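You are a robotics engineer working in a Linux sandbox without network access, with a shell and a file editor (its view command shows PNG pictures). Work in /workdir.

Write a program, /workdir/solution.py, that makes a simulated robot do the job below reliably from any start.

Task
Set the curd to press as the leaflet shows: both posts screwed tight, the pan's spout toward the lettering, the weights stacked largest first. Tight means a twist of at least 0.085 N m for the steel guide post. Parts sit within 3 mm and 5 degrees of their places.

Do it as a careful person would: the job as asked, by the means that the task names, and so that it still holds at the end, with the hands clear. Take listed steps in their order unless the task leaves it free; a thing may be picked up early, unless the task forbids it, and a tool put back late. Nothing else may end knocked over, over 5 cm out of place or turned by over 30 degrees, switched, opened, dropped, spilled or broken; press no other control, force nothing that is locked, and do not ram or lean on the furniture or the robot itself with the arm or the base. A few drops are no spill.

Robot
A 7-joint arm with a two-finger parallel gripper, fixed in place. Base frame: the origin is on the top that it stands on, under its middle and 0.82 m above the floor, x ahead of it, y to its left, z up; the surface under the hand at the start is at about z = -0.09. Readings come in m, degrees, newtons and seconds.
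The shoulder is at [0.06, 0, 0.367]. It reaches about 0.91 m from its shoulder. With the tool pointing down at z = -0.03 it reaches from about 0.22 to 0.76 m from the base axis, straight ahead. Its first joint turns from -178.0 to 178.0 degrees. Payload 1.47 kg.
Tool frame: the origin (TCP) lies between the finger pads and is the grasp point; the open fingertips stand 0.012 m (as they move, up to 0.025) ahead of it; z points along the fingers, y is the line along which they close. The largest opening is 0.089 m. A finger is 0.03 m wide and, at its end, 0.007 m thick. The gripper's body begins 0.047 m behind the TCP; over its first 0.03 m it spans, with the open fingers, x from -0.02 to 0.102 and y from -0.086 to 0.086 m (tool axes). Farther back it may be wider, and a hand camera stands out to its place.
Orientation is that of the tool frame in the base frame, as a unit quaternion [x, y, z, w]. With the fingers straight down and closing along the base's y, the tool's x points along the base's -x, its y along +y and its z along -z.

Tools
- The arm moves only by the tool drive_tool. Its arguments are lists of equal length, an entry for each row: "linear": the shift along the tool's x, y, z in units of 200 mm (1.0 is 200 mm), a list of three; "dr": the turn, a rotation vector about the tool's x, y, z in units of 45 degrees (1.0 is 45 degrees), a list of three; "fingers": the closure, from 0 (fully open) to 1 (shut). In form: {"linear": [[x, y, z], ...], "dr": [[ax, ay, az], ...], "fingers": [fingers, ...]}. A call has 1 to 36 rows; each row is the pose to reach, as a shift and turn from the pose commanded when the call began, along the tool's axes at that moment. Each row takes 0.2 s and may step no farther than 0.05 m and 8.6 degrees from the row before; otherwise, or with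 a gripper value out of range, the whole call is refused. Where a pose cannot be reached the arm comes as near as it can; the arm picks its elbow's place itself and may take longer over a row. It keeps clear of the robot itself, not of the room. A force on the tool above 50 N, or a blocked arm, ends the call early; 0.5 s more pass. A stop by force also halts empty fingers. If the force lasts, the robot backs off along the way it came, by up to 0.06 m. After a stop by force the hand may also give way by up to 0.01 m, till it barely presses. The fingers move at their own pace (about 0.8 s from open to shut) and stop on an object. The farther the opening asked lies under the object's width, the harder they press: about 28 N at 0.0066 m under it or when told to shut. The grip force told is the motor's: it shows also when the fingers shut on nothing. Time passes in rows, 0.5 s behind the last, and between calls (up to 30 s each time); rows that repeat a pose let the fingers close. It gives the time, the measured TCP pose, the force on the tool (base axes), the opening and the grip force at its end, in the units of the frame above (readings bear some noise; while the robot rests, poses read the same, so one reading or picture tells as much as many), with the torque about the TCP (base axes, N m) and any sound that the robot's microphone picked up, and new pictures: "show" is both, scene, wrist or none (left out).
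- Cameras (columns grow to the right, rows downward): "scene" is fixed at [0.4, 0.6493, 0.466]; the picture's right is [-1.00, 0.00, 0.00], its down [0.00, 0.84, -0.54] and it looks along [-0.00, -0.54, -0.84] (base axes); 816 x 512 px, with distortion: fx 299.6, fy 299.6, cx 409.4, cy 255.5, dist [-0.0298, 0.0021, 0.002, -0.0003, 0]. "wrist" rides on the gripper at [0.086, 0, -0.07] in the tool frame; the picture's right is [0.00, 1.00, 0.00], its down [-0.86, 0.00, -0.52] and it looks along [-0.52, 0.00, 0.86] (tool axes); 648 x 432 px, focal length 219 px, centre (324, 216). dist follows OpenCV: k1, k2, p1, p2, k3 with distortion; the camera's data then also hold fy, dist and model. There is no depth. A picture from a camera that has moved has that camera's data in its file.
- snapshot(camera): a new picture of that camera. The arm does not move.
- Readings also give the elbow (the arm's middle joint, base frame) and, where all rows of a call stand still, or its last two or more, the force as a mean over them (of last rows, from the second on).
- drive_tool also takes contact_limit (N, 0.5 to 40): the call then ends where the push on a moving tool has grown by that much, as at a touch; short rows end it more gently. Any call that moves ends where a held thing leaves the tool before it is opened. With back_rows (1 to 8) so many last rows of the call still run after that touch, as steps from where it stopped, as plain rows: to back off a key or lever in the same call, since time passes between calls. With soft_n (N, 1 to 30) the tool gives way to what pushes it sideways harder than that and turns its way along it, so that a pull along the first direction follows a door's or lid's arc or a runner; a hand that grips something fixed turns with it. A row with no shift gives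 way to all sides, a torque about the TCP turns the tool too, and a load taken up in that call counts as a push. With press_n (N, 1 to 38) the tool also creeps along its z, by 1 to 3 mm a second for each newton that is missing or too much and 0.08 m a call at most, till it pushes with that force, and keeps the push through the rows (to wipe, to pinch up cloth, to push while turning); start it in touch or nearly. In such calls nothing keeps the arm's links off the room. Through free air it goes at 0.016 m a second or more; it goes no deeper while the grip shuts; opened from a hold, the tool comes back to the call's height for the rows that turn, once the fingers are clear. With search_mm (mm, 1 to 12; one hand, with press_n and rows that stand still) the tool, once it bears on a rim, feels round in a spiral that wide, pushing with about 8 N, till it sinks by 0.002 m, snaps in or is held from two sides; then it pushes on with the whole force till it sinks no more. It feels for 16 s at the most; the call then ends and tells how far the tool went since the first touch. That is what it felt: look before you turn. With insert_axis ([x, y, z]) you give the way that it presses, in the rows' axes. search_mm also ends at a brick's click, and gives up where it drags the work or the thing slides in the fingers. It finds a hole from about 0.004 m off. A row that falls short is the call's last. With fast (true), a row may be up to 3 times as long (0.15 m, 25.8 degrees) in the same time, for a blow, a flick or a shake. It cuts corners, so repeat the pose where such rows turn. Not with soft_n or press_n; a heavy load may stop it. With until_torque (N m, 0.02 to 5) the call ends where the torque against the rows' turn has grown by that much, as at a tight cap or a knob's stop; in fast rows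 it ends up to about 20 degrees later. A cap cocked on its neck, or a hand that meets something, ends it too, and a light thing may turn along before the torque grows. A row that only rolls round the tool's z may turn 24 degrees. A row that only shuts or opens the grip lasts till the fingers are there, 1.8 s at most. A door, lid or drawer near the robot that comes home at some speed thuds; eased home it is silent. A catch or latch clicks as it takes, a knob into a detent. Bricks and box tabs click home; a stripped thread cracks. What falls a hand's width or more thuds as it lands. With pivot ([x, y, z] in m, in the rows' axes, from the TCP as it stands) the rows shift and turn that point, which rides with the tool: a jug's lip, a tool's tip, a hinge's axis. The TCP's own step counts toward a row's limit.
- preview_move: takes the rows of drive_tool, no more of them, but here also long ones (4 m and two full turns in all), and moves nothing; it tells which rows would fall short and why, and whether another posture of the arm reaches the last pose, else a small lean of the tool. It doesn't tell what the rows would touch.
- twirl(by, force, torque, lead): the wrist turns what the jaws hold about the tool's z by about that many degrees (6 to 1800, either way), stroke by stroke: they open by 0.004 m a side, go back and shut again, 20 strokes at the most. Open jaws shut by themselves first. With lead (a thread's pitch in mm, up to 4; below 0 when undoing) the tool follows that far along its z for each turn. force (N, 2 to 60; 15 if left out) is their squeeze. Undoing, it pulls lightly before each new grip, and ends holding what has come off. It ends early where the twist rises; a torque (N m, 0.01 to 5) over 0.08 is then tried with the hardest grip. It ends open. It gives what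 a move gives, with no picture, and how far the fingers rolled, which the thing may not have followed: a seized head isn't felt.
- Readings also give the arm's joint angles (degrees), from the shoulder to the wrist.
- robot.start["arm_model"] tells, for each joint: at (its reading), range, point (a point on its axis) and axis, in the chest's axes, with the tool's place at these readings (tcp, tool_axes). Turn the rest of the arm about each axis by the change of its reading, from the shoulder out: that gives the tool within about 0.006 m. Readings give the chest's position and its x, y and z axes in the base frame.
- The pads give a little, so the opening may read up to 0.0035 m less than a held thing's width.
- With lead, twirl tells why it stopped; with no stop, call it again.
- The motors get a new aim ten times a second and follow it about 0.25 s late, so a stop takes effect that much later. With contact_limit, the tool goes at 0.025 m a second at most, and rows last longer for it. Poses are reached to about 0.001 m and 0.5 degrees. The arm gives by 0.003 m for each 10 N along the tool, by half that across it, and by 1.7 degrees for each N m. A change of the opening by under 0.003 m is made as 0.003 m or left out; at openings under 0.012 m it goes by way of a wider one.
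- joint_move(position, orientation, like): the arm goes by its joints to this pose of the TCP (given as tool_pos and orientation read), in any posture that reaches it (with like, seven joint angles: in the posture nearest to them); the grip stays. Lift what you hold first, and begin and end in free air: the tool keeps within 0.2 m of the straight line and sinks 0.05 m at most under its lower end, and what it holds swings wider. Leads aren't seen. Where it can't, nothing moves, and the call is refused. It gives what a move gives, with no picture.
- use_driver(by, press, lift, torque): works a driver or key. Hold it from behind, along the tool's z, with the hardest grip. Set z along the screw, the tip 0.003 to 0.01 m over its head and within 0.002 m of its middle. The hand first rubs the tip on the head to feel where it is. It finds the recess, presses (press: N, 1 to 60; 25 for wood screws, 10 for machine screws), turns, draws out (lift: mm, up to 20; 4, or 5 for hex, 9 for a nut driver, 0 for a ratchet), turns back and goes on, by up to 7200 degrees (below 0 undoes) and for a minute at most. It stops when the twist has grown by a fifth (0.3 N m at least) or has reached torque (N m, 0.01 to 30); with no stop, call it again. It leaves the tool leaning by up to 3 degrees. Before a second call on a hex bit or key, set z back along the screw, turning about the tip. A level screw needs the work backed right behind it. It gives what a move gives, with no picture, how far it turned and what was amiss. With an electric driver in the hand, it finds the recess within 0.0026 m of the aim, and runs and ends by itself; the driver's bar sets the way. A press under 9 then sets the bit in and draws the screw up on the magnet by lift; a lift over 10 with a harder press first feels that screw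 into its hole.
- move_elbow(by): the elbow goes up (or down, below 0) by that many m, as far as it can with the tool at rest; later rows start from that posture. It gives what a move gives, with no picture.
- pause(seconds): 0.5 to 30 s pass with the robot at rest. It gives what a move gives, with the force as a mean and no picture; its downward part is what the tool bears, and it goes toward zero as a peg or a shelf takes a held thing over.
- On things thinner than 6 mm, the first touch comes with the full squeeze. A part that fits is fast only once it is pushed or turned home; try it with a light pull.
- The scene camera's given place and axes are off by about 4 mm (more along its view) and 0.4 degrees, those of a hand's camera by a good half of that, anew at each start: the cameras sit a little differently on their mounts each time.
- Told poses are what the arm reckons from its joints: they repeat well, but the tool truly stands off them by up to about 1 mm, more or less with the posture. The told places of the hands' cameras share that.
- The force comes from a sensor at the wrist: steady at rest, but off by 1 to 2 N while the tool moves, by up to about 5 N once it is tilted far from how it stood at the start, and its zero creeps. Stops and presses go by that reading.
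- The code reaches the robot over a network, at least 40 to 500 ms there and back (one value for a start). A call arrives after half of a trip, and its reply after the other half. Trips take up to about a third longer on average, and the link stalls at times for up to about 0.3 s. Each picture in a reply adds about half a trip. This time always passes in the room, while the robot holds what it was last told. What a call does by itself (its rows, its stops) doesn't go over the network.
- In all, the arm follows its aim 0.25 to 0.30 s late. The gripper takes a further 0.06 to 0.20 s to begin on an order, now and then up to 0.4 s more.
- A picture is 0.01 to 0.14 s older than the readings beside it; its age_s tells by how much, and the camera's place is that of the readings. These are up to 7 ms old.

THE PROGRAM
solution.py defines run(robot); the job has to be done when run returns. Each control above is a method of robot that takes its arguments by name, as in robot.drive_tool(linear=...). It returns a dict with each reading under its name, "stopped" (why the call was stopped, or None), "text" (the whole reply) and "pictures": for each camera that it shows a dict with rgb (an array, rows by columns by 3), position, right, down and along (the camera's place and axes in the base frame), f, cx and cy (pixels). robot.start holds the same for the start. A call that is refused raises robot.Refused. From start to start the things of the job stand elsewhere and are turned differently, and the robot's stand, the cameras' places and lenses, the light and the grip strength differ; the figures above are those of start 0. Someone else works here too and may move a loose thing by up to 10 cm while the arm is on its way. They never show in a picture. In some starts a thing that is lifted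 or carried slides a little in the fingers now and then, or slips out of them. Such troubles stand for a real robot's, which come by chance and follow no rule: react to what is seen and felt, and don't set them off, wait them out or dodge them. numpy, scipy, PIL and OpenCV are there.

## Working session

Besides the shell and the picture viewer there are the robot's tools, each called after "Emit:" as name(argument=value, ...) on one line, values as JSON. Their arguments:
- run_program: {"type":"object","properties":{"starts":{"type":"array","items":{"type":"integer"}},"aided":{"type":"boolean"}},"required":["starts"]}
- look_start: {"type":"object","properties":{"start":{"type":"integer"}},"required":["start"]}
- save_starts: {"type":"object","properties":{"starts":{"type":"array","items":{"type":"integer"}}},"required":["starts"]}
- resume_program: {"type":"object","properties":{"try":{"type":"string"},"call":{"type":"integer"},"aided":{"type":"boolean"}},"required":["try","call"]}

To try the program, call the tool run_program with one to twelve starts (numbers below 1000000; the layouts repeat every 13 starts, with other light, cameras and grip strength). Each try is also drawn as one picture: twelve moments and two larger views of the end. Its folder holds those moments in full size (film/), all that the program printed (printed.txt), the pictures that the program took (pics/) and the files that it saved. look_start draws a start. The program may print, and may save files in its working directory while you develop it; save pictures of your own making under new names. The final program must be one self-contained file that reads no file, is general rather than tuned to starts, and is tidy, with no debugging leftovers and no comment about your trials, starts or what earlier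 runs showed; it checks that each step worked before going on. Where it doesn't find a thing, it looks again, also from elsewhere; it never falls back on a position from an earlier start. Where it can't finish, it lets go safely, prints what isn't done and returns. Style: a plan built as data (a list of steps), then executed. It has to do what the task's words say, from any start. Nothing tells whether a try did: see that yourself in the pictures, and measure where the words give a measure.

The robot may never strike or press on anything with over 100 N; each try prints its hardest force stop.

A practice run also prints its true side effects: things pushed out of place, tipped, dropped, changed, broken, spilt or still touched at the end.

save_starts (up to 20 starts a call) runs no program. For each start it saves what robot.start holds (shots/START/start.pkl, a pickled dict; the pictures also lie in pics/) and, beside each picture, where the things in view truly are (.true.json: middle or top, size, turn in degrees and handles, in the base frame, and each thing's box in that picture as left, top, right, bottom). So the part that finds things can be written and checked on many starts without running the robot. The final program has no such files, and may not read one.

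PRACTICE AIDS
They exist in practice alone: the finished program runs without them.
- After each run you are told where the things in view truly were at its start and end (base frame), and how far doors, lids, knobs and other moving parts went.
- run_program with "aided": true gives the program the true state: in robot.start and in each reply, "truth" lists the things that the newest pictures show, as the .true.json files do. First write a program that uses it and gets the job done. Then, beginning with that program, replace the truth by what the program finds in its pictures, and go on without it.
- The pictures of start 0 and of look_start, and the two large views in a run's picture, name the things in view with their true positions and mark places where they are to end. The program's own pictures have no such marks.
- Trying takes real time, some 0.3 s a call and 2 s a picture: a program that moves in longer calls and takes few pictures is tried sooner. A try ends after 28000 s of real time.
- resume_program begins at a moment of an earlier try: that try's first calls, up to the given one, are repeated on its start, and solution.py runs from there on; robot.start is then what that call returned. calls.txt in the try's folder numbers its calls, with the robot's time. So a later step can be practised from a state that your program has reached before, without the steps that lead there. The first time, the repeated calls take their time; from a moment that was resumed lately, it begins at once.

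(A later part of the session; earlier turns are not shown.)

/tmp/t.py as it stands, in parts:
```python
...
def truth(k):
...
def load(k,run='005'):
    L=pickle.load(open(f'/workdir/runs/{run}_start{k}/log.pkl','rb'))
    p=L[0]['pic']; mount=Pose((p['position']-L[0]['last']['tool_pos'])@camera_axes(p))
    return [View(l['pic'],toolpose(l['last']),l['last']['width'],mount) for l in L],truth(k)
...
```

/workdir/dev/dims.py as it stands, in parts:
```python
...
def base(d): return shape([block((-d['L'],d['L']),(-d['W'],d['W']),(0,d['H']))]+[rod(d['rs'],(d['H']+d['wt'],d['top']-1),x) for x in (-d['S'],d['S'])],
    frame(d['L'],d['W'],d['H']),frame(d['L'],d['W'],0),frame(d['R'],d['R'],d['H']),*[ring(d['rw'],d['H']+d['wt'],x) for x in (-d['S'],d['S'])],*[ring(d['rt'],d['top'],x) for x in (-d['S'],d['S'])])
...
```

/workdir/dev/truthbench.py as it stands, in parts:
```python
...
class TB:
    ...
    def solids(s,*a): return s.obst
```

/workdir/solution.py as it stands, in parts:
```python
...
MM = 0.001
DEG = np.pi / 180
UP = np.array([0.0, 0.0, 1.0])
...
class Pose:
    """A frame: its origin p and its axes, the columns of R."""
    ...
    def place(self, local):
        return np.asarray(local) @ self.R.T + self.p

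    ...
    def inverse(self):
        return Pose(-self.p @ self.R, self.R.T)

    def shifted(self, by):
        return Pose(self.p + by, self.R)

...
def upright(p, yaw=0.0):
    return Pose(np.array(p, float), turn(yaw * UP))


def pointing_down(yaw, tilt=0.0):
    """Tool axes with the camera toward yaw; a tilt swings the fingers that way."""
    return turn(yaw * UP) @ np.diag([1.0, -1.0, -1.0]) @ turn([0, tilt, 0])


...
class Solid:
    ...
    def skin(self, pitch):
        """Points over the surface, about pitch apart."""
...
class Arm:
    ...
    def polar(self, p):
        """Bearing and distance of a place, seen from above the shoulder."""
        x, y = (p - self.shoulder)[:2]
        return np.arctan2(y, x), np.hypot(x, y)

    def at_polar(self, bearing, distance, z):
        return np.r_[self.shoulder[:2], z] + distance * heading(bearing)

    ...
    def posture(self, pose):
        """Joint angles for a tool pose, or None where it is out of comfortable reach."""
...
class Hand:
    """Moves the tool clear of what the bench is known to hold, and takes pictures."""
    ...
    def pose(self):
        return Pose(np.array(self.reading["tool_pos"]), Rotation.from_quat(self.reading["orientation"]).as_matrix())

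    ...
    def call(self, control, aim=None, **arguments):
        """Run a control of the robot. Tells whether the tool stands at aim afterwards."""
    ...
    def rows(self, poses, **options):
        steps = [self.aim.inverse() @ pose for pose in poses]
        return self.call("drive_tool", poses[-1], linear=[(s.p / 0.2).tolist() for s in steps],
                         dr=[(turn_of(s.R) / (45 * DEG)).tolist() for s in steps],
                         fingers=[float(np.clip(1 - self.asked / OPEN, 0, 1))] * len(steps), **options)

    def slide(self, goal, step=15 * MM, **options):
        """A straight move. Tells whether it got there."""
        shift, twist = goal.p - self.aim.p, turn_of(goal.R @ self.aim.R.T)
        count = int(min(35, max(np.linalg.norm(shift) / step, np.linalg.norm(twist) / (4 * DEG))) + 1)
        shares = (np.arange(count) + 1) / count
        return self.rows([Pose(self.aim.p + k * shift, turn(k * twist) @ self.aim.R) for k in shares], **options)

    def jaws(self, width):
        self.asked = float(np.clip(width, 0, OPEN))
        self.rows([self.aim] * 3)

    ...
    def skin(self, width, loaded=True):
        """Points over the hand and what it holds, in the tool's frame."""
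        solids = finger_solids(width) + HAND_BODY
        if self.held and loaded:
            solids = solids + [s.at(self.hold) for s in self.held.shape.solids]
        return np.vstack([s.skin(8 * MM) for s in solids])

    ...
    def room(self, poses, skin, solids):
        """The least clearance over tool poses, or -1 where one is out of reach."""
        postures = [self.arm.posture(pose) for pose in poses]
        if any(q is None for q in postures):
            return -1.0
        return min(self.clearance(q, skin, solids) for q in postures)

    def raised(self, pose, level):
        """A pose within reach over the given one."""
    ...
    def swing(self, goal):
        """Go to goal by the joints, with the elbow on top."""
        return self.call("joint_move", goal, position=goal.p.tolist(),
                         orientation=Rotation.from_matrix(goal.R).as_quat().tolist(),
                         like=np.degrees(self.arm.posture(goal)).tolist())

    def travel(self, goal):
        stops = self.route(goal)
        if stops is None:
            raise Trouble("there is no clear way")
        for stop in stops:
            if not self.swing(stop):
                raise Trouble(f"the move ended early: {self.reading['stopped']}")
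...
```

```bash
cd /workdir && cat dev/truthbench.py dev/data.py dev/dims.py dev/mont.py; ls dev; cat dev/e4.py
```

```text
import pickle
class TB:
    def __init__(s,start):
        s.T={}
        for t in start['truth']:
            if 'size' in t: s.T[t['name']+('2' if t['name'] in s.T else '')]=t
        s.level=s.T['cheese press base']['foot_top_z'][0]; s.mount=Pose(np.zeros(3))
        s.obst=[Solid(Pose(np.array([0,0,s.level-0.5])),np.array([2,2,0.5]))]
        for n,t in s.T.items():
            P=upright(t['centre'],t['yaw']*DEG)
            if n.startswith('leaflet'): s.obst.append(Solid(Pose(P.place([0,-0.023,0]),P.R@turn([-29*DEG,0,0])),np.array([0.21,0.002,0.152])))
            else: s.obst.append(Solid(P,np.array(t['size'])/2))
    def solids(s,*a): return s.obst
import pickle,sys,json,glob,time
sys.path.insert(0,'/workdir/dev')
from mont import mont
np.set_printoptions(precision=2,suppress=True,linewidth=190)
def toolpose(L): return Pose(np.array(L['tool_pos']),Rotation.from_quat(L['orientation']).as_matrix())
KEY={'cheese press base':'base','blue whey pan':'pan','wrapped curd':'curd','perforated cheese hoop':'hoop','wooden follower':'follower','pressing bar':'bar','large iron weight':'large','medium iron weight':'medium','small iron weight':'small','steel guide post':'post','leaflet':'leaflet','curd stand':'coaster','drilled post rest':'rack'}
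def truth(k):
    T={}
    for t in json.load(open(f'/workdir/shots/{k%13}/pics/000_scene.true.json'))['things']:
        if t['name'] in KEY:
            n=KEY[t['name']]; P=upright([*t['centre'][:2],t['foot_top_z'][0]],t['yaw']*DEG)
            if n=='pan': P=P@Pose(np.array([0,0.013,0]))
            T[n+('2' if n in T else '')]=P
    T['rack']=Pose((T['post'].p+T['post2'].p)/2-0.008*UP,T['post'].R)
    return T
def load(k,run='005'):
    L=pickle.load(open(f'/workdir/runs/{run}_start{k}/log.pkl','rb'))
    p=L[0]['pic']; mount=Pose((p['position']-L[0]['last']['tool_pos'])@camera_axes(p))
    return [View(l['pic'],toolpose(l['last']),l['last']['width'],mount) for l in L],truth(k)
import pickle,sys
sys.path.insert(0,'dev')
from mont import mont
np.set_printoptions(precision=2,suppress=True,linewidth=170)
log,T=pickle.load(open('runs/008_start6/log.pkl','rb'))
mount=Pose(np.zeros(3))
def toolpose(L): return Pose(np.array(L['tool_pos']),Rotation.from_quat(L['orientation']).as_matrix())
V=[View(l['pic'],toolpose(l['last']),l['last']['width'],mount) for l in log]
def base(d): return shape([block((-d['L'],d['L']),(-d['W'],d['W']),(0,d['H']))]+[rod(d['rs'],(d['H']+d['wt'],d['top']-1),x) for x in (-d['S'],d['S'])],
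    frame(d['L'],d['W'],d['H']),frame(d['L'],d['W'],0),frame(d['R'],d['R'],d['H']),*[ring(d['rw'],d['H']+d['wt'],x) for x in (-d['S'],d['S'])],*[ring(d['rt'],d['top'],x) for x in (-d['S'],d['S'])])
def weight(d): return shape([rod(d['r'],(0,d['H']))],ring(d['r']-d['c'],d['H']),ring(d['h'],d['H']),ring(d['r']-d['c'],0))
def hoop(d): return shape([rod(d['r'],(0,d['H']))],ring(d['r'],d['H']),ring(d['h'],d['H']),ring(d['r'],0))
def foll(d): return shape([rod(d['r'],(0,d['T'])),rod(d['k'],(d['T'],d['H']))],ring(d['r'],d['T']),ring(d['r'],0),ring(d['kt'],d['H']),ring(d['k'],d['T']))
def bar(d): return shape([block((-d['L'],d['L']),(-d['W'],d['W']),(0,d['T'])),rod(d['r'],(d['T'],d['H']-3))],frame(d['L'],d['W'],d['T']),frame(d['L'],d['W'],0),ring(d['rt'],d['H']),ring(d['h'],d['T'],d['S']),ring(d['h'],d['T'],-d['S']))
def curd(d): return shape([rod(d['r'],(2,d['H']-2))],ring(d['rt'],d['H']),ring(d['rt'],0))
def post(d): return shape([rod(d['r'],(40,d['H']-3))],ring(d['rt'],d['H']))
def rack(d): return shape([block((-d['L'],d['L']),(-d['W'],d['W']),(0,d['H']))],frame(d['L'],d['W'],d['H']),frame(d['L'],d['W'],0))
def pan(d):
    a,b,H,s,t=d['a'],d['b'],d['H'],d['s'],d['t']
    walls=[block((-a,a),(b,a),(0,H)),block((-a,a),(-b,-a),(0,H)),block((b,a),(-a,a),(0,H)),block((-b,-a),(-a,a),(0,H)),block((-a,a),(-a,a),(0,d['F'])),rod(d['r'],(d['F'],d['D']))]
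    return shape(walls,path([(s,-a),(a,-a),(a,a),(-a,a),(-a,-a),(-s,-a)],H),path([(s,-b),(b,-b),(b,b),(-b,b),(-b,-b),(-s,-b)],H),frame(d['a0'],d['a0'],0),frame(b,b,d['F']),ring(d['r'],d['D']),ring(d['r'],d['F']),path([(s,-a),(s,-t),(-s,-t),(-s,-a)],d['Z']))
M={'perforated cheese hoop':(hoop,dict(r=30.5,h=27.3,H=70),['H']),'blue whey pan':(pan,dict(a=48,a0=48,b=45.5,H=22,F=4,r=25,D=10,s=8,t=74,Z=12),['H']),'cheese press base':(base,dict(L=110,W=65,H=25,R=49,S=85,rw=11,wt=2.0,rs=4,rt=3,top=39),['top']),
'large iron weight':(weight,dict(r=29,H=28,h=7.5,c=0.3),['H']),'medium iron weight':(weight,dict(r=25,H=23,h=7.5,c=0.3),['H']),'small iron weight':(weight,dict(r=21,H=22,h=7.5,c=0.3),['H']),
'wooden follower':(foll,dict(r=26.5,T=12,k=13,kt=12.6,H=56),['H']),'pressing bar':(bar,dict(L=106,W=22,T=16,r=6,rt=3.6,H=100,h=9,S=85),['H']),
'wrapped curd':(curd,dict(r=25.5,rt=24,H=40),[]),'steel guide post':(post,dict(r=8,rt=5.6,H=160),['H']),'drilled post rest':(rack,dict(L=55,W=32,H=36),[])}
poses={n:upright([*T[n]['centre'][:2],T[n]['foot_top_z'][0]],T[n]['yaw']*DEG) for n in M}
poses['blue whey pan']=poses['blue whey pan']@Pose(np.array([0,0.013,0]))
poses['medium iron weight'].p[:2]=0.311,-0.034
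def edges_of(f,d,P,v):
    s=f(d); e=s.contour(P.local(v.camera.p)); return s,np.c_[P.place(e[:,:3]),e[:,3:]@P.R.T]
dv=np.zeros((len(V),3))
def step(names,reach,fitdims,pervw):
    cols=[('m',i) for i in range(6)]+[('z',0)]
    for n in names:
        cols+=[(n,i) for i in range(4)]+([(n,k) for k in M[n][1] if k not in M[n][2]] if fitdims else [])
    if pervw: cols+=[(j,i) for j in range(len(V)) for i in range(3)]
    ix={c:i for i,c in enumerate(cols)}; H=np.eye(len(cols))*1e-2; g=np.zeros(len(cols)); st={}
    for n in names:
        H[ix[n,2],ix[n,2]]+=1e-3 if 'curd' in n else 1e5
        f,d,_=M[n]; P=poses[n]; res=[]
        for j,(v,l) in enumerate(zip(V,log)):
            if l['tag']!=n and not ('hoop' in n and np.linalg.norm(v.camera.p-P.p)<0.3): continue
            s,e=edges_of(f,d,P,v); vis=v.shows(e[:,:3],[x.at(P) for x in s.solids]); e0=e; e=e[vis]
            if len(e)<5: continue
            o,w,G=v.match(e,reach); G=G*MM; w=w/(1+(o/(0.25*reach+0.15))**2)**2; res.append(o[w>0.05])
            J=np.zeros((len(e),len(cols))); C=v.camera
            J[:,0:3]=-G@C.R; J[:,3:6]=-np.cross((e[:,:3]-C.p)/MM,G)@C.R/200; J[:,6]=G[:,2]
            J[:,ix[n,0]:ix[n,0]+3]=G; J[:,ix[n,3]]=np.cross((e[:,:3]-P.p)/MM,G)[:,2]/100
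            if pervw: J[:,ix[j,0]:ix[j,0]+3]=-G
            if fitdims:
                for k in d:
                    if (n,k) in ix:
                        e1=edges_of(f,{**d,k:d[k]+1e-4},P,v)[1]
                        if len(e1)==len(e0): J[:,ix[n,k]]=((e1-e0)[vis,:3]/MM/1e-4*G).sum(1)
            H+=J.T@(J*w[:,None]); g+=J.T@(w*o)
        st[n]=np.median(np.abs(np.concatenate(res)))
    H[2,2]+=0.5
    if pervw:
        for j in range(len(V)):
            for i in range(3): H[ix[j,i],ix[j,i]]+=3; g[ix[j,i]]-=3*dv[j,i]
    x=np.linalg.solve(H,g)
    m=mount@Pose(x[:3]*MM,turn(x[3:6]/200)); mount.p,mount.R=m.p,m.R
    for n in poses: poses[n]=poses[n].shifted(x[6]*MM*UP)
    for n in names:
        P=poses[n]; poses[n]=Pose(P.p+x[ix[n,0]:ix[n,0]+3]*MM,turn(x[ix[n,3]]/100*UP)@P.R)
        for k in M[n][1]:
            if (n,k) in ix: M[n][1][k]+=x[ix[n,k]]
    if pervw:
        for j in range(len(V)):
            d=x[ix[j,0]:ix[j,0]+3]; dv[j]+=d; V[j].told=V[j].told.shifted(d*MM)
    return st
for r in (10,10,8,6,4,4,3): st=step(['cheese press base'],r,False,False)
print(st,mount.p/MM,turn_of(mount.R)/DEG)
for r in (5,5,4,3): st=step(list(M),r,False,False)
for r in (4,4,3,3,3,2): st=step(list(M),r,True,False)
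print(np.array(list(st.values())),mount.p/MM,turn_of(mount.R)/DEG)
for r in (3,3,2,2,2,2,2,2): st=step(list(M),r,True,True)
print(np.array(list(st.values())),mount.p/MM,turn_of(mount.R)/DEG)
for n in M: print(n,poses[n].p/MM,{k:round(float(v),1) for k,v in M[n][1].items()})
# which told position is closest to the fitted camera
A=[];B=[];Cc=[]
for v,l in zip(V,log):
    if l['tag'] not in ('cheese press base','pressing bar','blue whey pan'): continue
    R=v.told.R; A.append(R.T@(v.told.p-l['pic']['position'])); B.append(R.T@(v.told.p-v.tool.p)); Cc.append(R.T@(v.told.p-l['cmd'][0]))
print('scatter vs told camera',np.std(A,0)/MM,'tool reading',np.std(B,0)/MM,'command',np.std(Cc,0)/MM,'cam-tool',np.std(np.array(A)-B,0)/MM)
def draw(v,form,P,size=150,s=2.6):
    e=v.visible_edges(form,P,[]); u=v.project(e[:,:3]); c=(u.min(0)+u.max(0))/2; size=max(70,np.ptp(u,axis=0).max()+24); s=400/size
    A=np.array([[s,0,200-s*c[0]],[0,s,200-s*c[1]]]); im=cv2.warpAffine(v.image,A,(400,400),flags=cv2.INTER_CUBIC).clip(0,255).astype(np.uint8)
    for x in (u-c)*s+200: cv2.circle(im,tuple(np.round(x).astype(int)),1,(255,0,0),-1)
    return im
X=np.vstack([np.c_[toolpose(l['last']).R,np.eye(3)] for l in log]); y=np.concatenate([l['pic']['position']-l['last']['tool_pos'] for l in log])
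c=np.linalg.lstsq(X,y,rcond=None)[0]; print('mount, world offset',c/MM,np.std(X@c-y)/MM)
ims=[]
for n in ['blue whey pan','cheese press base']:
    vs=[v for v,l in zip(V,log) if l['tag']==n]
    ims+=[draw(v,M[n][0](M[n][1]),poses[n]) for v in (vs[0],vs[3])]
mont(ims,4,'pics/a.png')
pickle.dump((mount.p,mount.R),open('/tmp/mount12.pkl','wb'))
import cv2,numpy as np
def mont(ims,cols,path,scale=1):
    h=max(i.shape[0] for i in ims); w=max(i.shape[1] for i in ims)
    ims=[cv2.copyMakeBorder(i,0,h-i.shape[0],0,w-i.shape[1],cv2.BORDER_CONSTANT) for i in ims]
    while len(ims)%cols: ims.append(np.zeros_like(ims[0]))
    m=np.vstack([np.hstack(ims[k:k+cols]) for k in range(0,len(ims),cols)])
    if scale!=1: m=cv2.resize(m,None,fx=scale,fy=scale,interpolation=cv2.INTER_CUBIC if scale>1 else cv2.INTER_AREA)
    cv2.imwrite(path,m[...,::-1])
base.py
col.py
data.py
dims.py
e1.py
e2.py
e3.py
e4.py
mont.py
ov.py
t_arm.py
truthbench.py
vis.py
def run(robot):
    B=TB(robot.start); H=Hand(robot,B); A=H.arm; log=[]; T=B.T
    H.slide(H.pose.shifted(0.08*UP)); b,_=A.polar(H.pose.p); H.swing(Pose(A.at_polar(b,0.45,H.pose.p[2]),pointing_down(b)))
    skin=H.skin(OPEN)
    for n,t in T.items():
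        if n.startswith(('leaflet','steel guide post2')) or not any(k in n for k in ('cheese','whey','wrapped','wooden f','bar','iron','post')): continue
        c=np.array(t['centre']); b,_=A.polar(c); got=0
        if 'steel' in n: c[2]+=0.04
        for psi,x,tilt in [(-140,0,0),(-70,0.03,0),(0,0.086,0),(0,-0.01,-20),(0,0.03,25),(70,0.03,0),(140,0,0)]:
            for d in (0.05,0.07,0.09,0.11,0.13,0.16,0.19):
                R=pointing_down(b+psi*DEG,tilt*DEG); P=Pose(c-R@[x,0,d],R)
                if H.room([P],skin,B.solids())>0.016 and H.route(P):
                    H.travel(P)
                    dq=np.abs(np.array(H.reading['joint angles'])-np.degrees(A.posture(P))).max()
                    if dq>8: print('posture off',n,psi,tilt,H.reading['joint angles'],np.degrees(A.posture(P)).round())
                    H.rows([H.aim]*2,show='wrist'); L=H.reading
                    log.append(dict(tag=n,pic=L['pictures']['wrist'],last={k:v for k,v in L.items() if k!='pictures'},cmd=(P.p,P.R))); got+=1
                    break
        print(n,got)
        pickle.dump((log,T),open('log.pkl','wb'))
```

View /workdir/start0/pics/000_scene.png

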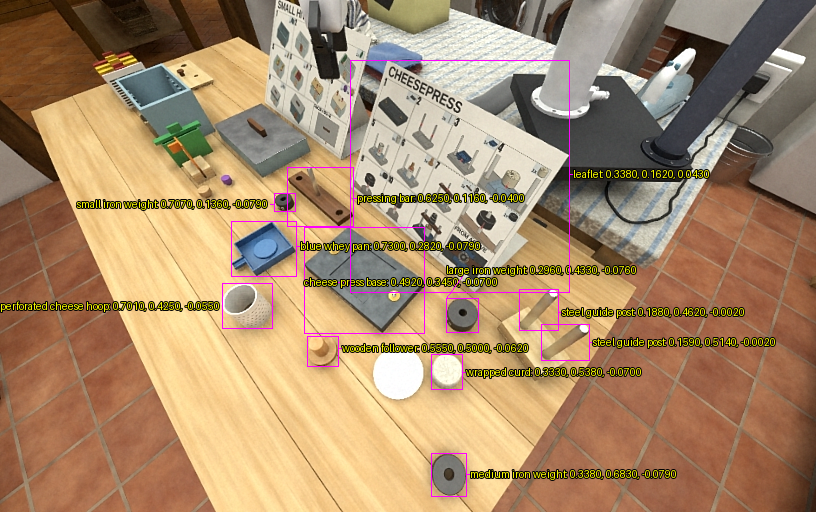

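```bash
cd /workdir && cat shots/0/pics/000_scene.true.json | python3 -c "
import json,sys
for t in json.load(sys.stdin)['things']: print(t)"; cat > /tmp/a.py <<'E'
for k in range(13):
    T=truth(k); b=T['base']
    s=f'{k:2d} base az{np.degrees(np.arctan2(b.p[1],b.p[0]-.06)):5.0f} d{np.hypot(b.p[0]-.06,b.p[1]):.2f} yaw{np.degrees(b.yaw):5.0f} |'
    for n in ['post','post2','pan','curd','hoop','follower','bar','large','medium','small']:
        p=T[n].p; s+=f' {n[:4]} {np.hypot(p[0]-.06,p[1]):.2f}'
    print(s)
E
cat src/[1-4]0_*.py dev/data.py /tmp/a.py > /tmp/t.py && python3 /tmp/t.py
```

```text
{'name': 'cheese press base', 'centre': [0.492, 0.345, -0.07], 'size': [0.22, 0.13, 0.039], 'yaw': 141.0, 'tilt': 0, 'foot_top_z': [-0.09, -0.051], 'box': [304, 227, 424, 333]}
{'name': 'blue whey pan', 'centre': [0.73, 0.282, -0.079], 'size': [0.096, 0.122, 0.022], 'yaw': 132.0, 'tilt': 0, 'foot_top_z': [-0.09, -0.068], 'box': [231, 221, 296, 276]}
{'name': 'wrapped curd', 'centre': [0.333, 0.538, -0.07], 'size': [0.051, 0.051, 0.04], 'yaw': -81.0, 'tilt': 0, 'foot_top_z': [-0.09, -0.05], 'box': [431, 354, 462, 389]}
{'name': 'perforated cheese hoop', 'centre': [0.701, 0.425, -0.055], 'size': [0.061, 0.061, 0.07], 'yaw': 120.0, 'tilt': 0, 'foot_top_z': [-0.09, -0.02], 'box': [222, 283, 272, 328]}
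{'name': 'wooden follower', 'centre': [0.555, 0.5, -0.062], 'size': [0.053, 0.053, 0.056], 'yaw': -96.0, 'tilt': 0, 'foot_top_z': [-0.09, -0.034], 'box': [307, 336, 338, 366]}
{'name': 'pressing bar', 'centre': [0.625, 0.116, -0.04], 'size': [0.212, 0.044, 0.1], 'yaw': 136.0, 'tilt': 0, 'foot_top_z': [-0.09, 0.01], 'box': [287, 167, 353, 226]}
{'name': 'large iron weight', 'centre': [0.296, 0.433, -0.076], 'size': [0.058, 0.058, 0.028], 'yaw': -76.0, 'tilt': 0, 'foot_top_z': [-0.09, -0.062], 'box': [446, 298, 478, 332]}
{'name': 'medium iron weight', 'centre': [0.338, 0.683, -0.079], 'size': [0.05, 0.05, 0.023], 'yaw': 136.0, 'tilt': 0, 'foot_top_z': [-0.09, -0.067], 'box': [431, 453, 466, 496]}
{'name': 'small iron weight', 'centre': [0.707, 0.136, -0.079], 'size': [0.042, 0.042, 0.022], 'yaw': -29.0, 'tilt': 0, 'foot_top_z': [-0.09, -0.068], 'box': [274, 193, 295, 211]}
{'name': 'steel guide post', 'centre': [0.188, 0.462, -0.002], 'size': [0.016, 0.016, 0.16], 'yaw': 119.0, 'tilt': 0, 'foot_top_z': [-0.082, 0.078], 'box': [519, 289, 558, 330]}
{'name': 'steel guide post', 'centre': [0.159, 0.514, -0.002], 'size': [0.016, 0.016, 0.16], 'yaw': 119.0, 'tilt': 0, 'foot_top_z': [-0.082, 0.078], 'box': [541, 324, 589, 360]}
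{'name': 'leaflet', 'centre': [0.338, 0.162, 0.043], 'size': [0.42, 0.193, 0.265], 'yaw': 133.0, 'tilt': 0, 'foot_top_z': [-0.09, 0.175], 'box': [350, 60, 569, 292]}
 0 base az   39 d0.55 yaw  141 | post 0.48 post 0.52 pan 0.71 curd 0.60 hoop 0.77 foll 0.70 bar 0.58 larg 0.49 medi 0.74 smal 0.66
 1 base az   21 d0.50 yaw  136 | post 0.47 post 0.49 pan 0.74 curd 0.64 hoop 0.74 foll 0.66 bar 0.66 larg 0.30 medi 0.67 smal 0.63
 2 base az   27 d0.52 yaw  142 | post 0.36 post 0.37 pan 0.78 curd 0.62 hoop 0.65 foll 0.64 bar 0.54 larg 0.45 medi 0.53 smal 0.68
 3 base az  -23 d0.54 yaw   97 | post 0.49 post 0.53 pan 0.78 curd 0.41 hoop 0.70 foll 0.70 bar 0.63 larg 0.49 medi 0.76 smal 0.70
 4 base az   33 d0.50 yaw  135 | post 0.47 post 0.47 pan 0.62 curd 0.65 hoop 0.70 foll 0.75 bar 0.58 larg 0.71 medi 0.46 smal 0.71
 5 base az   31 d0.47 yaw  131 | post 0.37 post 0.42 pan 0.76 curd 0.69 hoop 0.67 foll 0.65 bar 0.57 larg 0.49 medi 0.50 smal 0.59
 6 base az   -3 d0.44 yaw  136 | post 0.71 post 0.74 pan 0.33 curd 0.66 hoop 0.17 foll 0.51 bar 0.30 larg 0.59 medi 0.33 smal 0.21
 7 base az   37 d0.51 yaw  134 | post 0.52 post 0.54 pan 0.66 curd 0.67 hoop 0.76 foll 0.73 bar 0.72 larg 0.47 medi 0.63 smal 0.65
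 8 base az   -8 d0.51 yaw   85 | post 0.48 post 0.51 pan 0.62 curd 0.62 hoop 0.75 foll 0.69 bar 0.50 larg 0.36 medi 0.41 smal 0.79
 9 base az   37 d0.53 yaw  148 | post 0.59 post 0.61 pan 0.62 curd 0.72 hoop 0.71 foll 0.71 bar 0.57 larg 0.48 medi 0.42 smal 0.67
10 base az   32 d0.54 yaw  134 | post 0.43 post 0.42 pan 0.67 curd 0.60 hoop 0.76 foll 0.47 bar 0.58 larg 0.71 medi 0.73 smal 0.69
11 base az   32 d0.47 yaw  157 | post 0.59 post 0.58 pan 0.78 curd 0.50 hoop 0.75 foll 0.66 bar 0.58 larg 0.40 medi 0.71 smal 0.71
12 base az   -4 d0.42 yaw  145 | post 0.65 post 0.71 pan 0.14 curd 0.48 hoop 0.27 foll 0.41 bar 0.35 larg 0.60 medi 0.54 smal 0.35
```

```bash
cd /workdir && cat > dev/common.py <<'E'
np.set_printoptions(precision=2,suppress=True,linewidth=190)
def tr(reading,name,near=None):
    c=[t for t in reading.get('truth',[]) if t['name']==name]
    if near is not None: c.sort(key=lambda t:np.linalg.norm(np.array(t['centre'])[:2]-near[:2]))
    return c[0] if c else None
def say(H,tag,text=False):
    r=H.reading
    print(tag,'t',r['time'],'p',H.pose.p/MM,'F',r['force'],'T',r['ft_torque'],'w',r['width'],'g',r['grasp_force'],'stop',r['stopped'],flush=True)
    if text: print('   ',' | '.join(l for l in r['text'].split('\n') if not l.startswith(('time','tool_pos','orientation','force:','ft_torque','width','grasp_force','joint angles','elbow','chest'))))
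E
cat > dev/e5.py <<'E'
def run(robot):
    B=TB(robot.start); H=Hand(robot,B); A=H.arm; T=B.T; log=[]
    def pic(tag,show='wrist'):
        H.rows([H.aim]*2,show=show); L=H.reading
        log.append(dict(tag=tag,pic=L['pictures']['wrist'],last={k:v for k,v in L.items() if k!='pictures'})); pickle.dump(log,open('log.pkl','wb'))
    H.slide(H.pose.shifted(0.08*UP))
    t=T['cheese press base']; base=upright([*t['centre'][:2],B.level],t['yaw']*DEG)
    for name,x,tq in (('steel guide post',-0.085,0.15),('steel guide post2',0.085,0.3)):
        c=np.array(T[name]['centre']); b,_=A.polar(c); top=np.r_[c[:2],B.level+0.168]
        best=max(np.arange(-90,91,15)*DEG,key=lambda a:H.room([Pose(top+0.01*UP,pointing_down(b+a)),],H.skin(0.04),B.solids())-1e-3*abs(a))
        R=pointing_down(b+best)
        H.travel(Pose(top+0.05*UP,R)); H.jaws(0.04); pic('pre')
        H.slide(Pose(top-0.022*UP,R),contact_limit=8); say(H,'down')
        H.jaws(0); say(H,'shut'); pic('shut')
        H.slide(H.aim.shifted(0.05*UP),step=0.008); say(H,'lift'); pic('held')
        foot=0.138
        stud=base.place([x,0,0.039]); b,_=A.polar(stud); R=pointing_down(b)
        H.swing(Pose(np.r_[H.pose.p[:2],B.level+0.34],H.aim.R)); H.swing(Pose(np.r_[stud[:2],B.level+0.34],R))
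        H.slide(Pose(stud+(foot+0.008)*UP,R)); pic('over','both'); say(H,'over')
        H.slide(H.aim.shifted(-0.025*UP),step=0.002,contact_limit=5); say(H,'touch',True); print('foot above stud top',(H.pose.p[2]-foot-stud[2])/MM)
        H.rows([H.aim]*5,press_n=8,search_mm=4); say(H,'search',True); print('foot above stud top',(H.pose.p[2]-foot-stud[2])/MM)
        pic('seated')
        for k in range(6):
            H.call('twirl',by=1800,force=15,torque=tq,lead=1.25); say(H,'twirl',True); print({k:v for k,v in H.reading.items() if k not in ('text','pictures','truth','joint angles')})
            if H.reading['stopped']: break
        H.asked=0.04; H.jaws(0.04); pic('done','both'); print(tr(H.reading,'steel guide post',stud))
        H.slide(H.aim.shifted(0.06*UP))
E
(cat src/[1-6]0_*.py dev/truthbench.py dev/common.py dev/e5.py) > solution.py
```

```text
(no output)
```

Emit:
run_program(starts=[0], aided=true)

```text
start 0: the program ran to its end; ended at 344 s after 42 calls; force stops 0; side effects: none; picture: runs/009_start0/film.png
truly, at the start (base frame, m): cheese press base middle [0.492, 0.345, -0.07], turned 141.0 degrees; blue whey pan middle [0.73, 0.282, -0.079], turned 132.0 degrees; wrapped curd middle [0.333, 0.538, -0.07], turned -81.0 degrees; perforated cheese hoop middle [0.701, 0.425, -0.055], turned 120.0 degrees; wooden follower middle [0.555, 0.5, -0.062], turned -96.0 degrees; pressing bar middle [0.625, 0.116, -0.04], turned 136.0 degrees; large iron weight middle [0.296, 0.433, -0.076], turned -76.0 degrees; medium iron weight middle [0.338, 0.683, -0.079], turned 136.0 degrees; small iron weight middle [0.707, 0.136, -0.079], turned -29.0 degrees; steel guide post middle [0.188, 0.462, -0.002], turned 119.0 degrees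; steel guide post middle [0.159, 0.514, -0.002], turned 119.0 degrees; leaflet middle [0.338, 0.162, 0.043], turned 133.0 degrees
truly, at the end (base frame, m): cheese press base middle [0.491, 0.345, -0.07], turned 141.0 degrees; blue whey pan middle [0.73, 0.282, -0.079], turned 132.0 degrees; wrapped curd middle [0.333, 0.538, -0.07], turned -81.0 degrees; perforated cheese hoop middle [0.701, 0.425, -0.055], turned 120.0 degrees; wooden follower middle [0.555, 0.5, -0.062], turned -96.0 degrees; pressing bar middle [0.625, 0.116, -0.04], turned 136.0 degrees; large iron weight middle [0.296, 0.433, -0.076], turned -76.0 degrees; medium iron weight middle [0.338, 0.683, -0.079], turned 136.0 degrees; small iron weight middle [0.707, 0.136, -0.079], turned -29.0 degrees; steel guide post middle [0.557, 0.292, 0.017], turned 36.0 degrees; steel guide post middle [0.425, 0.398, 0.017], turned 134.0 degrees; curd stand middle [0.416, 0.536, -0.087], turned 135.0 degrees; leaflet middle [0.338, 0.162, 0.043], turned 133.0 degrees; drilled post rest middle [0.174, 0.488, -0.072], turned 119.0 degrees
 above stud top -6.800000000000021
search t 181.6 p [424.7 397.4  79.3] F [-2.6, -1.0, 5.2] T [-0.06, 0.07, -0.01] w 0.0161 g 27.8 stop None
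    mean force: [-0.7, -1.09, 5.53] | joints allow a turn about the tool's z of: [210.0, -210.0] | the tool went since the first touch: [-0.0013, -0.0006, -0.0009]
foot above stud top -7.700000000000019
twirl t 244.2 p [424.5 397.3  76.3] F [-0.2, 0.0, 0.1] T [0.01, -0.02, -0.01] w 0.0253 g 0.0 stop None
    mean force: [-0.19, -0.03, 0.11] | fingers rolled: 1090.0 | strokes: 7
{'stopped': None, 'time': 244.2, 'tool_pos': [0.4245, 0.3973, 0.0763], 'orientation': [-0.329, 0.944, 0.002, 0.003], 'force': [-0.2, 0.0, 0.1], 'mean force': [-0.19, -0.03, 0.11], 'ft_torque': [0.01, -0.02, -0.01], 'width': 0.0253, 'grasp_force': 0.0, 'elbow': [0.1461, 0.2098, 0.5602], 'chest position': [-0.0001, -0.0, 0.3669], 'chest axes': [[1.0, 0.0, 0.0], [0.0, 1.0, 0.0], [0.0, 0.0, 1.0]], 'fingers rolled': 1090.0, 'strokes': 7}
twirl t 312.7 p [425.8 397.2  75.6] F [0.0, 0.4, 0.3] T [-0.05, 0.0, -0.02] w 0.0253 g 0.1 stop None
    mean force: [-0.05, 0.24, 0.34] | fingers rolled: 586.0 | strokes: 7
{'stopped': None, 'time': 312.7, 'tool_pos': [0.4258, 0.3972, 0.0756], 'orientation': [0.998, -0.064, 0.002, 0.0], 'force': [0.0, 0.4, 0.3], 'mean force': [-0.05, 0.24, 0.34], 'ft_torque': [-0.05, 0.0, -0.02], 'width': 0.0253, 'grasp_force': 0.1, 'elbow': [0.2069, 0.159, 0.5721], 'chest position': [-0.0001, -0.0, 0.3669], 'chest axes': [[1.0, 0.0, 0.0], [0.0, 1.0, 0.0], [0.0, 0.0, 1.0]], 'fingers rolled': 586.0, 'strokes': 7}
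twirl t 340.1 p [424.3 397.3  76.2] F [-0.3, 0.5, 0.4] T [-0.05, -0.04, -0.03] w 0.0253 g 0.2 stop it turns too hard, or the strokes slip, at about 0.20 N m
    mean force: [-0.27, 0.54, 0.34] | fingers rolled: 178.0 | strokes: 4 | stopped: it turns too hard, or the strokes slip, at about 0.20 N m
{'stopped': 'it turns too hard, or the strokes slip, at about 0.20 N m', 'time': 340.1, 'tool_pos': [0.4243, 0.3973, 0.0762], 'orientation': [0.978, -0.207, 0.003, 0.001], 'force': [-0.3, 0.5, 0.4], 'mean force': [-0.27, 0.54, 0.34], 'ft_torque': [-0.05, -0.04, -0.03], 'width': 0.0253, 'grasp_force': 0.2, 'elbow': [0.1991, 0.165, 0.5721], 'chest position': [-0.0001, -0.0, 0.3669], 'chest axes': [[1.0, 0.0, 0.0], [0.0, 1.0, 0.0], [0.0, 0.0, 1.0]], 'fingers rolled': 178.0, 'strokes': 4}
{'name': 'steel guide post', 'centre': [0.425, 0.398, 0.017], 'size': [0.016, 0.016, 0.16], 'yaw': 134.0, 'tilt': 0, 'foot_top_z': [-0.063, 0.097]}
```

```bash
cd /workdir && cut -c1-330 runs/009_start0/printed.txt | grep -v "^{'stopped"; cat runs/009_start0/calls.txt | cut -c1-150 | tail -32
```

```text
down t 12.0 p [188.  461.6  56.4] F [0.1, 0.0, -0.1] T [0.01, 0.02, -0.01] w 0.0405 g 0.0 stop None
shut t 13.6 p [188.1 461.6  56.4] F [0.3, 0.1, 0.1] T [0.0, 0.04, 0.0] w 0.0161 g 27.6 stop None
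lift t 16.7 p [188.  461.5 105.6] F [0.0, 0.3, -2.6] T [-0.04, 0.01, -0.01] w 0.0161 g 28.0 stop None
over t 24.7 p [558.3 291.8  94.8] F [0.0, 0.1, -2.5] T [-0.01, 0.0, 0.0] w 0.0161 g 28.1 stop None
touch t 27.3 p [558.4 291.2  80.2] F [-0.1, 0.3, -2.3] T [-0.03, -0.05, 0.0] w 0.0161 g 27.9 stop stopped in row 9: the force on the tool changed by as much as was asked; the commanded pose now lies on the row's line, as far along as the tool got
    joints allow a turn about the tool's z of: [210.0, -210.0] | stopped in row 9: the force on the tool changed by as much as was asked; the commanded pose now lies on the row's line, as far along as the tool got
foot above stud top -6.800000000000021
search t 35.6 p [557.8 290.2  80. ] F [1.0, 0.7, -2.3] T [-0.02, -0.09, 0.0] w 0.0161 g 27.7 stop stopped in row 5: it sank and bears again, or is held from two sides; the commanded pose is now the measured one
    mean force: [-0.3, -0.54, 5.26] | joints allow a turn about the tool's z of: [210.0, -210.0] | the tool went since the first touch: [-0.0007, -0.0007, -0.0002] | stopped in row 5: it sank and bears again, or is held from two sides; the commanded pose is now the measured one
foot above stud top -7.000000000000013
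twirl t 98.2 p [557.7 290.1  77.3] F [-0.3, 0.1, 0.0] T [0.0, -0.03, -0.02] w 0.0253 g 0.0 stop None
    mean force: [-0.31, -0.08, -0.16] | fingers rolled: 1090.0 | strokes: 7
twirl t 134.9 p [557.7 289.2  76.7] F [-0.1, 0.1, -0.3] T [0.0, -0.01, -0.01] w 0.0253 g 0.0 stop the twist at the wrist rose to the torque asked for
    mean force: [-0.13, 0.04, -0.29] | fingers rolled: 326.0 | strokes: 4 | stopped: the twist at the wrist rose to the torque asked for
{'name': 'steel guide post', 'centre': [0.558, 0.291, 0.017], 'size': [0.016, 0.016, 0.16], 'yaw': 36.0, 'tilt': 0, 'foot_top_z': [-0.063, 0.097]}
down t 147.5 p [158.7 514.3  55.9] F [-0.3, -0.1, -0.1] T [0.02, -0.04, -0.01] w 0.0405 g 0.1 stop None
shut t 149.2 p [158.7 514.3  56.1] F [-0.2, -0.3, 0.1] T [0.0, -0.04, -0.01] w 0.0161 g 27.9 stop None
lift t 152.3 p [158.8 514.1 106.2] F [-0.4, 0.1, -2.4] T [0.0, -0.05, -0.02] w 0.0161 g 27.8 stop None
over t 161.8 p [426.  398.   95.2] F [-0.2, 0.1, -2.2] T [0.0, -0.02, -0.01] w 0.0161 g 27.9 stop None
touch t 164.4 p [425.9 397.9  80.2] F [-0.2, 0.1, -2.4] T [-0.01, -0.05, -0.02] w 0.0161 g 27.7 stop stopped in row 10: the force on the tool changed by as much as was asked; the commanded pose now lies on the row's line, as far along as the tool got
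    joints allow a turn about the tool's z of: [210.0, -210.0] | stopped in row 10: the force on the tool changed by as much as was asked; the commanded pose now lies on the row's line, as far along as the tool got
foot above stud top -6.800000000000021
search t 181.6 p [424.7 397.4  79.3] F [-2.6, -1.0, 5.2] T [-0.06, 0.07, -0.01] w 0.0161 g 27.8 stop None
    mean force: [-0.7, -1.09, 5.53] | joints allow a turn about the tool's z of: [210.0, -210.0] | the tool went since the first touch: [-0.0013, -0.0006, -0.0009]
foot above stud top -7.700000000000019
twirl t 244.2 p [424.5 397.3  76.3] F [-0.2, 0.0, 0.1] T [0.01, -0.02, -0.01] w 0.0253 g 0.0 stop None
    mean force: [-0.19, -0.03, 0.11] | fingers rolled: 1090.0 | strokes: 7
twirl t 312.7 p [425.8 397.2  75.6] F [0.0, 0.4, 0.3] T [-0.05, 0.0, -0.02] w 0.0253 g 0.1 stop None
    mean force: [-0.05, 0.24, 0.34] | fingers rolled: 586.0 | strokes: 7
twirl t 340.1 p [424.3 397.3  76.2] F [-0.3, 0.5, 0.4] T [-0.05, -0.04, -0.03] w 0.0253 g 0.2 stop it turns too hard, or the strokes slip, at about 0.20 N m
    mean force: [-0.27, 0.54, 0.34] | fingers rolled: 178.0 | strokes: 4 | stopped: it turns too hard, or the strokes slip, at about 0.20 N m
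{'name': 'steel guide post', 'centre': [0.425, 0.398, 0.017], 'size': [0.016, 0.016, 0.16], 'yaw': 134.0, 'tilt': 0, 'foot_top_z': [-0.063, 0.097]}
11 20.8 s joint_move
12 23.7 s drive_tool
13 24.7 s drive_tool
14 27.3 s drive_tool
15 35.6 s drive_tool
16 36.7 s drive_tool
17 98.2 s twirl
18 134.9 s twirl
19 136.6 s drive_tool
20 137.7 s drive_tool
21 139.2 s drive_tool
22 141.7 s joint_move
23 142.9 s drive_tool
24 143.9 s drive_tool
25 147.5 s drive_tool
26 149.2 s drive_tool
27 150.2 s drive_tool
28 152.3 s drive_tool
29 153.3 s drive_tool
30 154.6 s joint_move
31 157.1 s joint_move
32 160.8 s drive_tool
33 161.8 s drive_tool
34 164.4 s drive_tool
35 181.6 s drive_tool
36 182.7 s drive_tool
37 244.2 s twirl
38 312.7 s twirl
39 340.1 s twirl
40 341.7 s drive_tool
41 342.7 s drive_tool
42 344.2 s drive_tool
```

View /workdir/runs/009_start0/film.png

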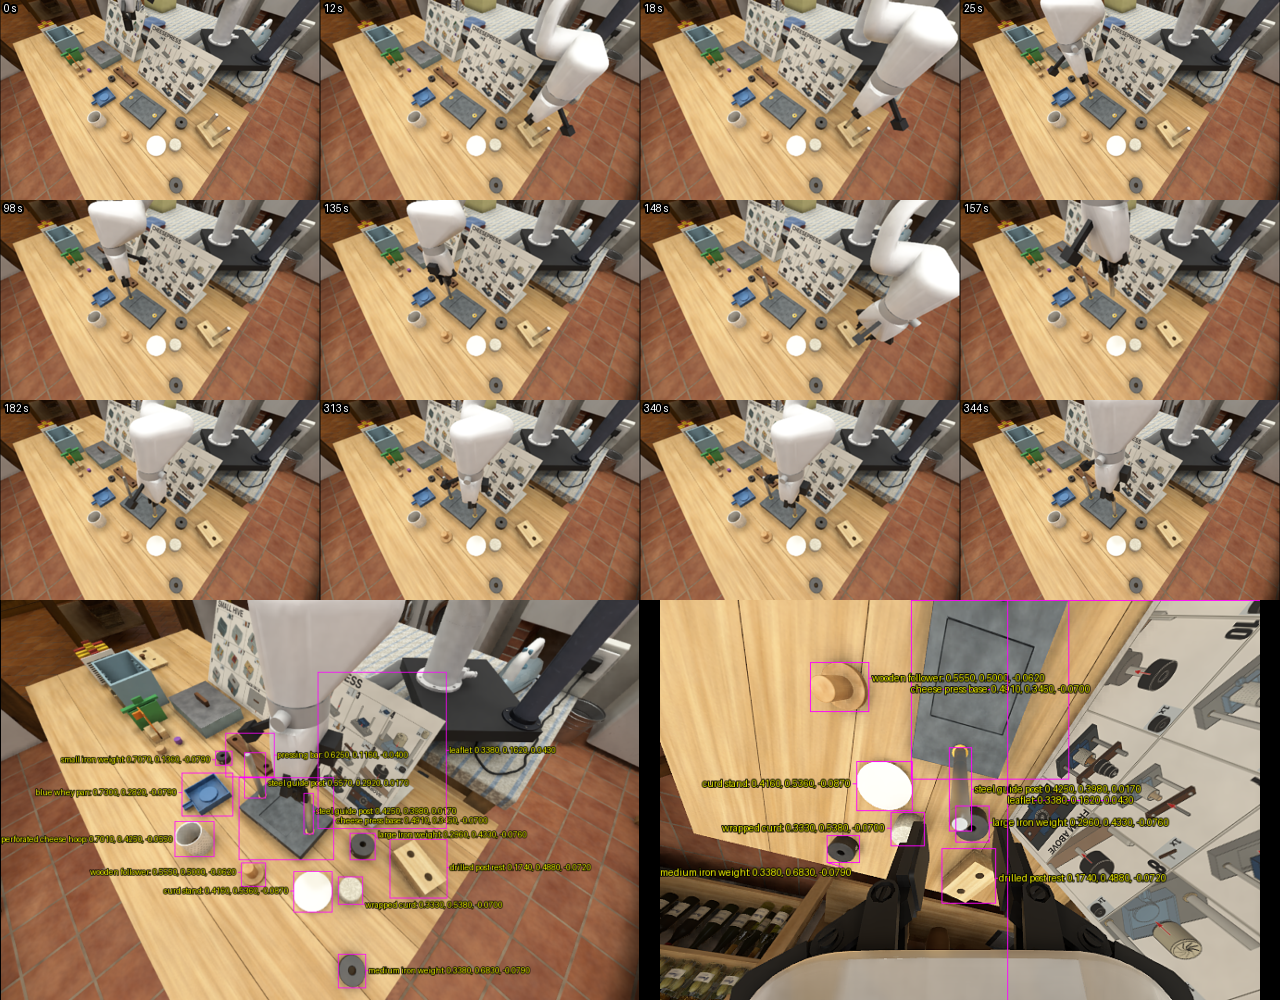

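```bash
cd /workdir && ls -l --time-style=full-iso runs/009_start0 solution.py | cut -c30-
cat > dev/e6.py <<'E'
def run(robot):
    print([k for k in robot.start])
    S=pickle.load(open('/workdir/shots/0/start.pkl','rb'))
    for k in ('arm_model',):
        robot.start.setdefault(k,S[k])
    TT=json.load(open('/workdir/shots/0/pics/000_scene.true.json'))['things']
    B=TB({'truth':TT}); H=Hand(robot,B); A=H.arm; T=B.T; log=[]; lv=B.level
    def pic(tag,show='wrist'):
        H.rows([H.aim]*2,show=show); L=H.reading
        log.append(dict(tag=tag,pic=L['pictures']['wrist'],last={k:v for k,v in L.items() if k!='pictures'})); pickle.dump(log,open('log.pkl','wb'))
    def over(P,h=0.30):
        if H.pose.p[2]<lv+h-0.01:
            b,d=A.polar(H.pose.p)
            if d>0.66: H.slide(Pose(A.at_polar(b,0.66,H.pose.p[2]+0.08),H.aim.R))
            H.slide(Pose(np.r_[H.aim.p[:2],lv+h],H.aim.R))
        assert H.swing(H.raised(P,lv+h)); assert H.swing(P) if A.polar(P.p)[1]>0.66 else H.slide(P)
    def touch(tag,depth,lim=5):
        H.slide(H.aim.shifted(-depth*UP),step=0.002,contact_limit=lim); say(H,tag)
    base=upright([0.4912,0.3452,lv],141.2*DEG); bb,_=A.polar(base.p)
    def carry(name,foot,g,pre,w,goal,entry,gap=0.03):
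        P=foot@g; H.jaws(pre); over(P.shifted(gap*UP)); pic(name+' pre')
        H.slide(P,step=0.004,contact_limit=6); say(H,name+' down')
        for x in w: H.jaws(x); say(H,name+f' shut {x}')
        H.slide(H.aim.shifted(0.02*UP),step=0.005); pic(name+' held'); say(H,'lifted')
        Q=goal@g; over(Q.shifted((entry+0.006)*UP)); pic(name+' over')
        touch(name+' touch',entry+0.014); print('  foot z',((H.pose@g.inverse()).p[2]-lv)/MM,'expected',(goal.p[2]-lv)/MM)
        H.jaws(pre); H.slide(H.aim.shifted(0.04*UP),step=0.01); pic(name+' left','both'); print('  ',tr(H.reading,name))
    def foot(n): t=T[n]; return upright([*t['centre'][:2],lv],t['yaw']*DEG)
    def grip(p,yaw,tilt=0): return Pose(np.array(p)*MM,pointing_down(yaw*DEG,tilt*DEG))
    pan=foot('blue whey pan')@Pose(np.array([0,0.013,0]))
    g=[grip([0,46.6,33],y) for y in (0,180)]; g=min(g,key=lambda g:abs(A.posture(base@g)[6]))
    carry('blue whey pan',pan,g,0.026,[0],base.shifted(0.0205*UP),0.004)
    def rnd(n,z,yaw,tilt=0):
        f=foot(n); return upright(f.p,A.polar(f.p)[0]+yaw*DEG),grip([0,0,z],0,tilt)
    f,g=rnd('wrapped curd',36,0); carry('wrapped curd',f,g,0.07,[0.054,0.0505,0.047],upright(base.p+0.0305*UP,base.yaw-45*DEG),0.0)
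    f,g=rnd('perforated cheese hoop',58,0,25); carry('perforated cheese hoop',f,g,0.08,[0.064,0.060,0.056,0.0],upright(base.p+0.0245*UP,base.yaw-125*DEG),0.046)
    f,g=rnd('wooden follower',52,0,5); carry('wooden follower',f,g,0.04,[0.0],upright(base.p+0.0705*UP,base.yaw-90*DEG),0.024)
E
(echo "import json"; cat src/[1-6]0_*.py dev/truthbench.py dev/common.py dev/e6.py) > solution.py
```

```text
0 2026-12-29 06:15:06.166830702 +0000 solution.py



 869 1970-01-01 00:00:00.000000000 +0000 calls.txt
4096 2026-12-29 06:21:46.241404106 +0000 film
9965 1970-01-01 00:00:00.000000000 +0000 film.png
0384 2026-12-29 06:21:25.869403247 +0000 log.pkl
4096 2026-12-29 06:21:25.835232752 +0000 pics
6333 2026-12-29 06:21:25.869403247 +0000 printed.txt
5650 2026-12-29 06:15:26.084374589 +0000 solution.py
```

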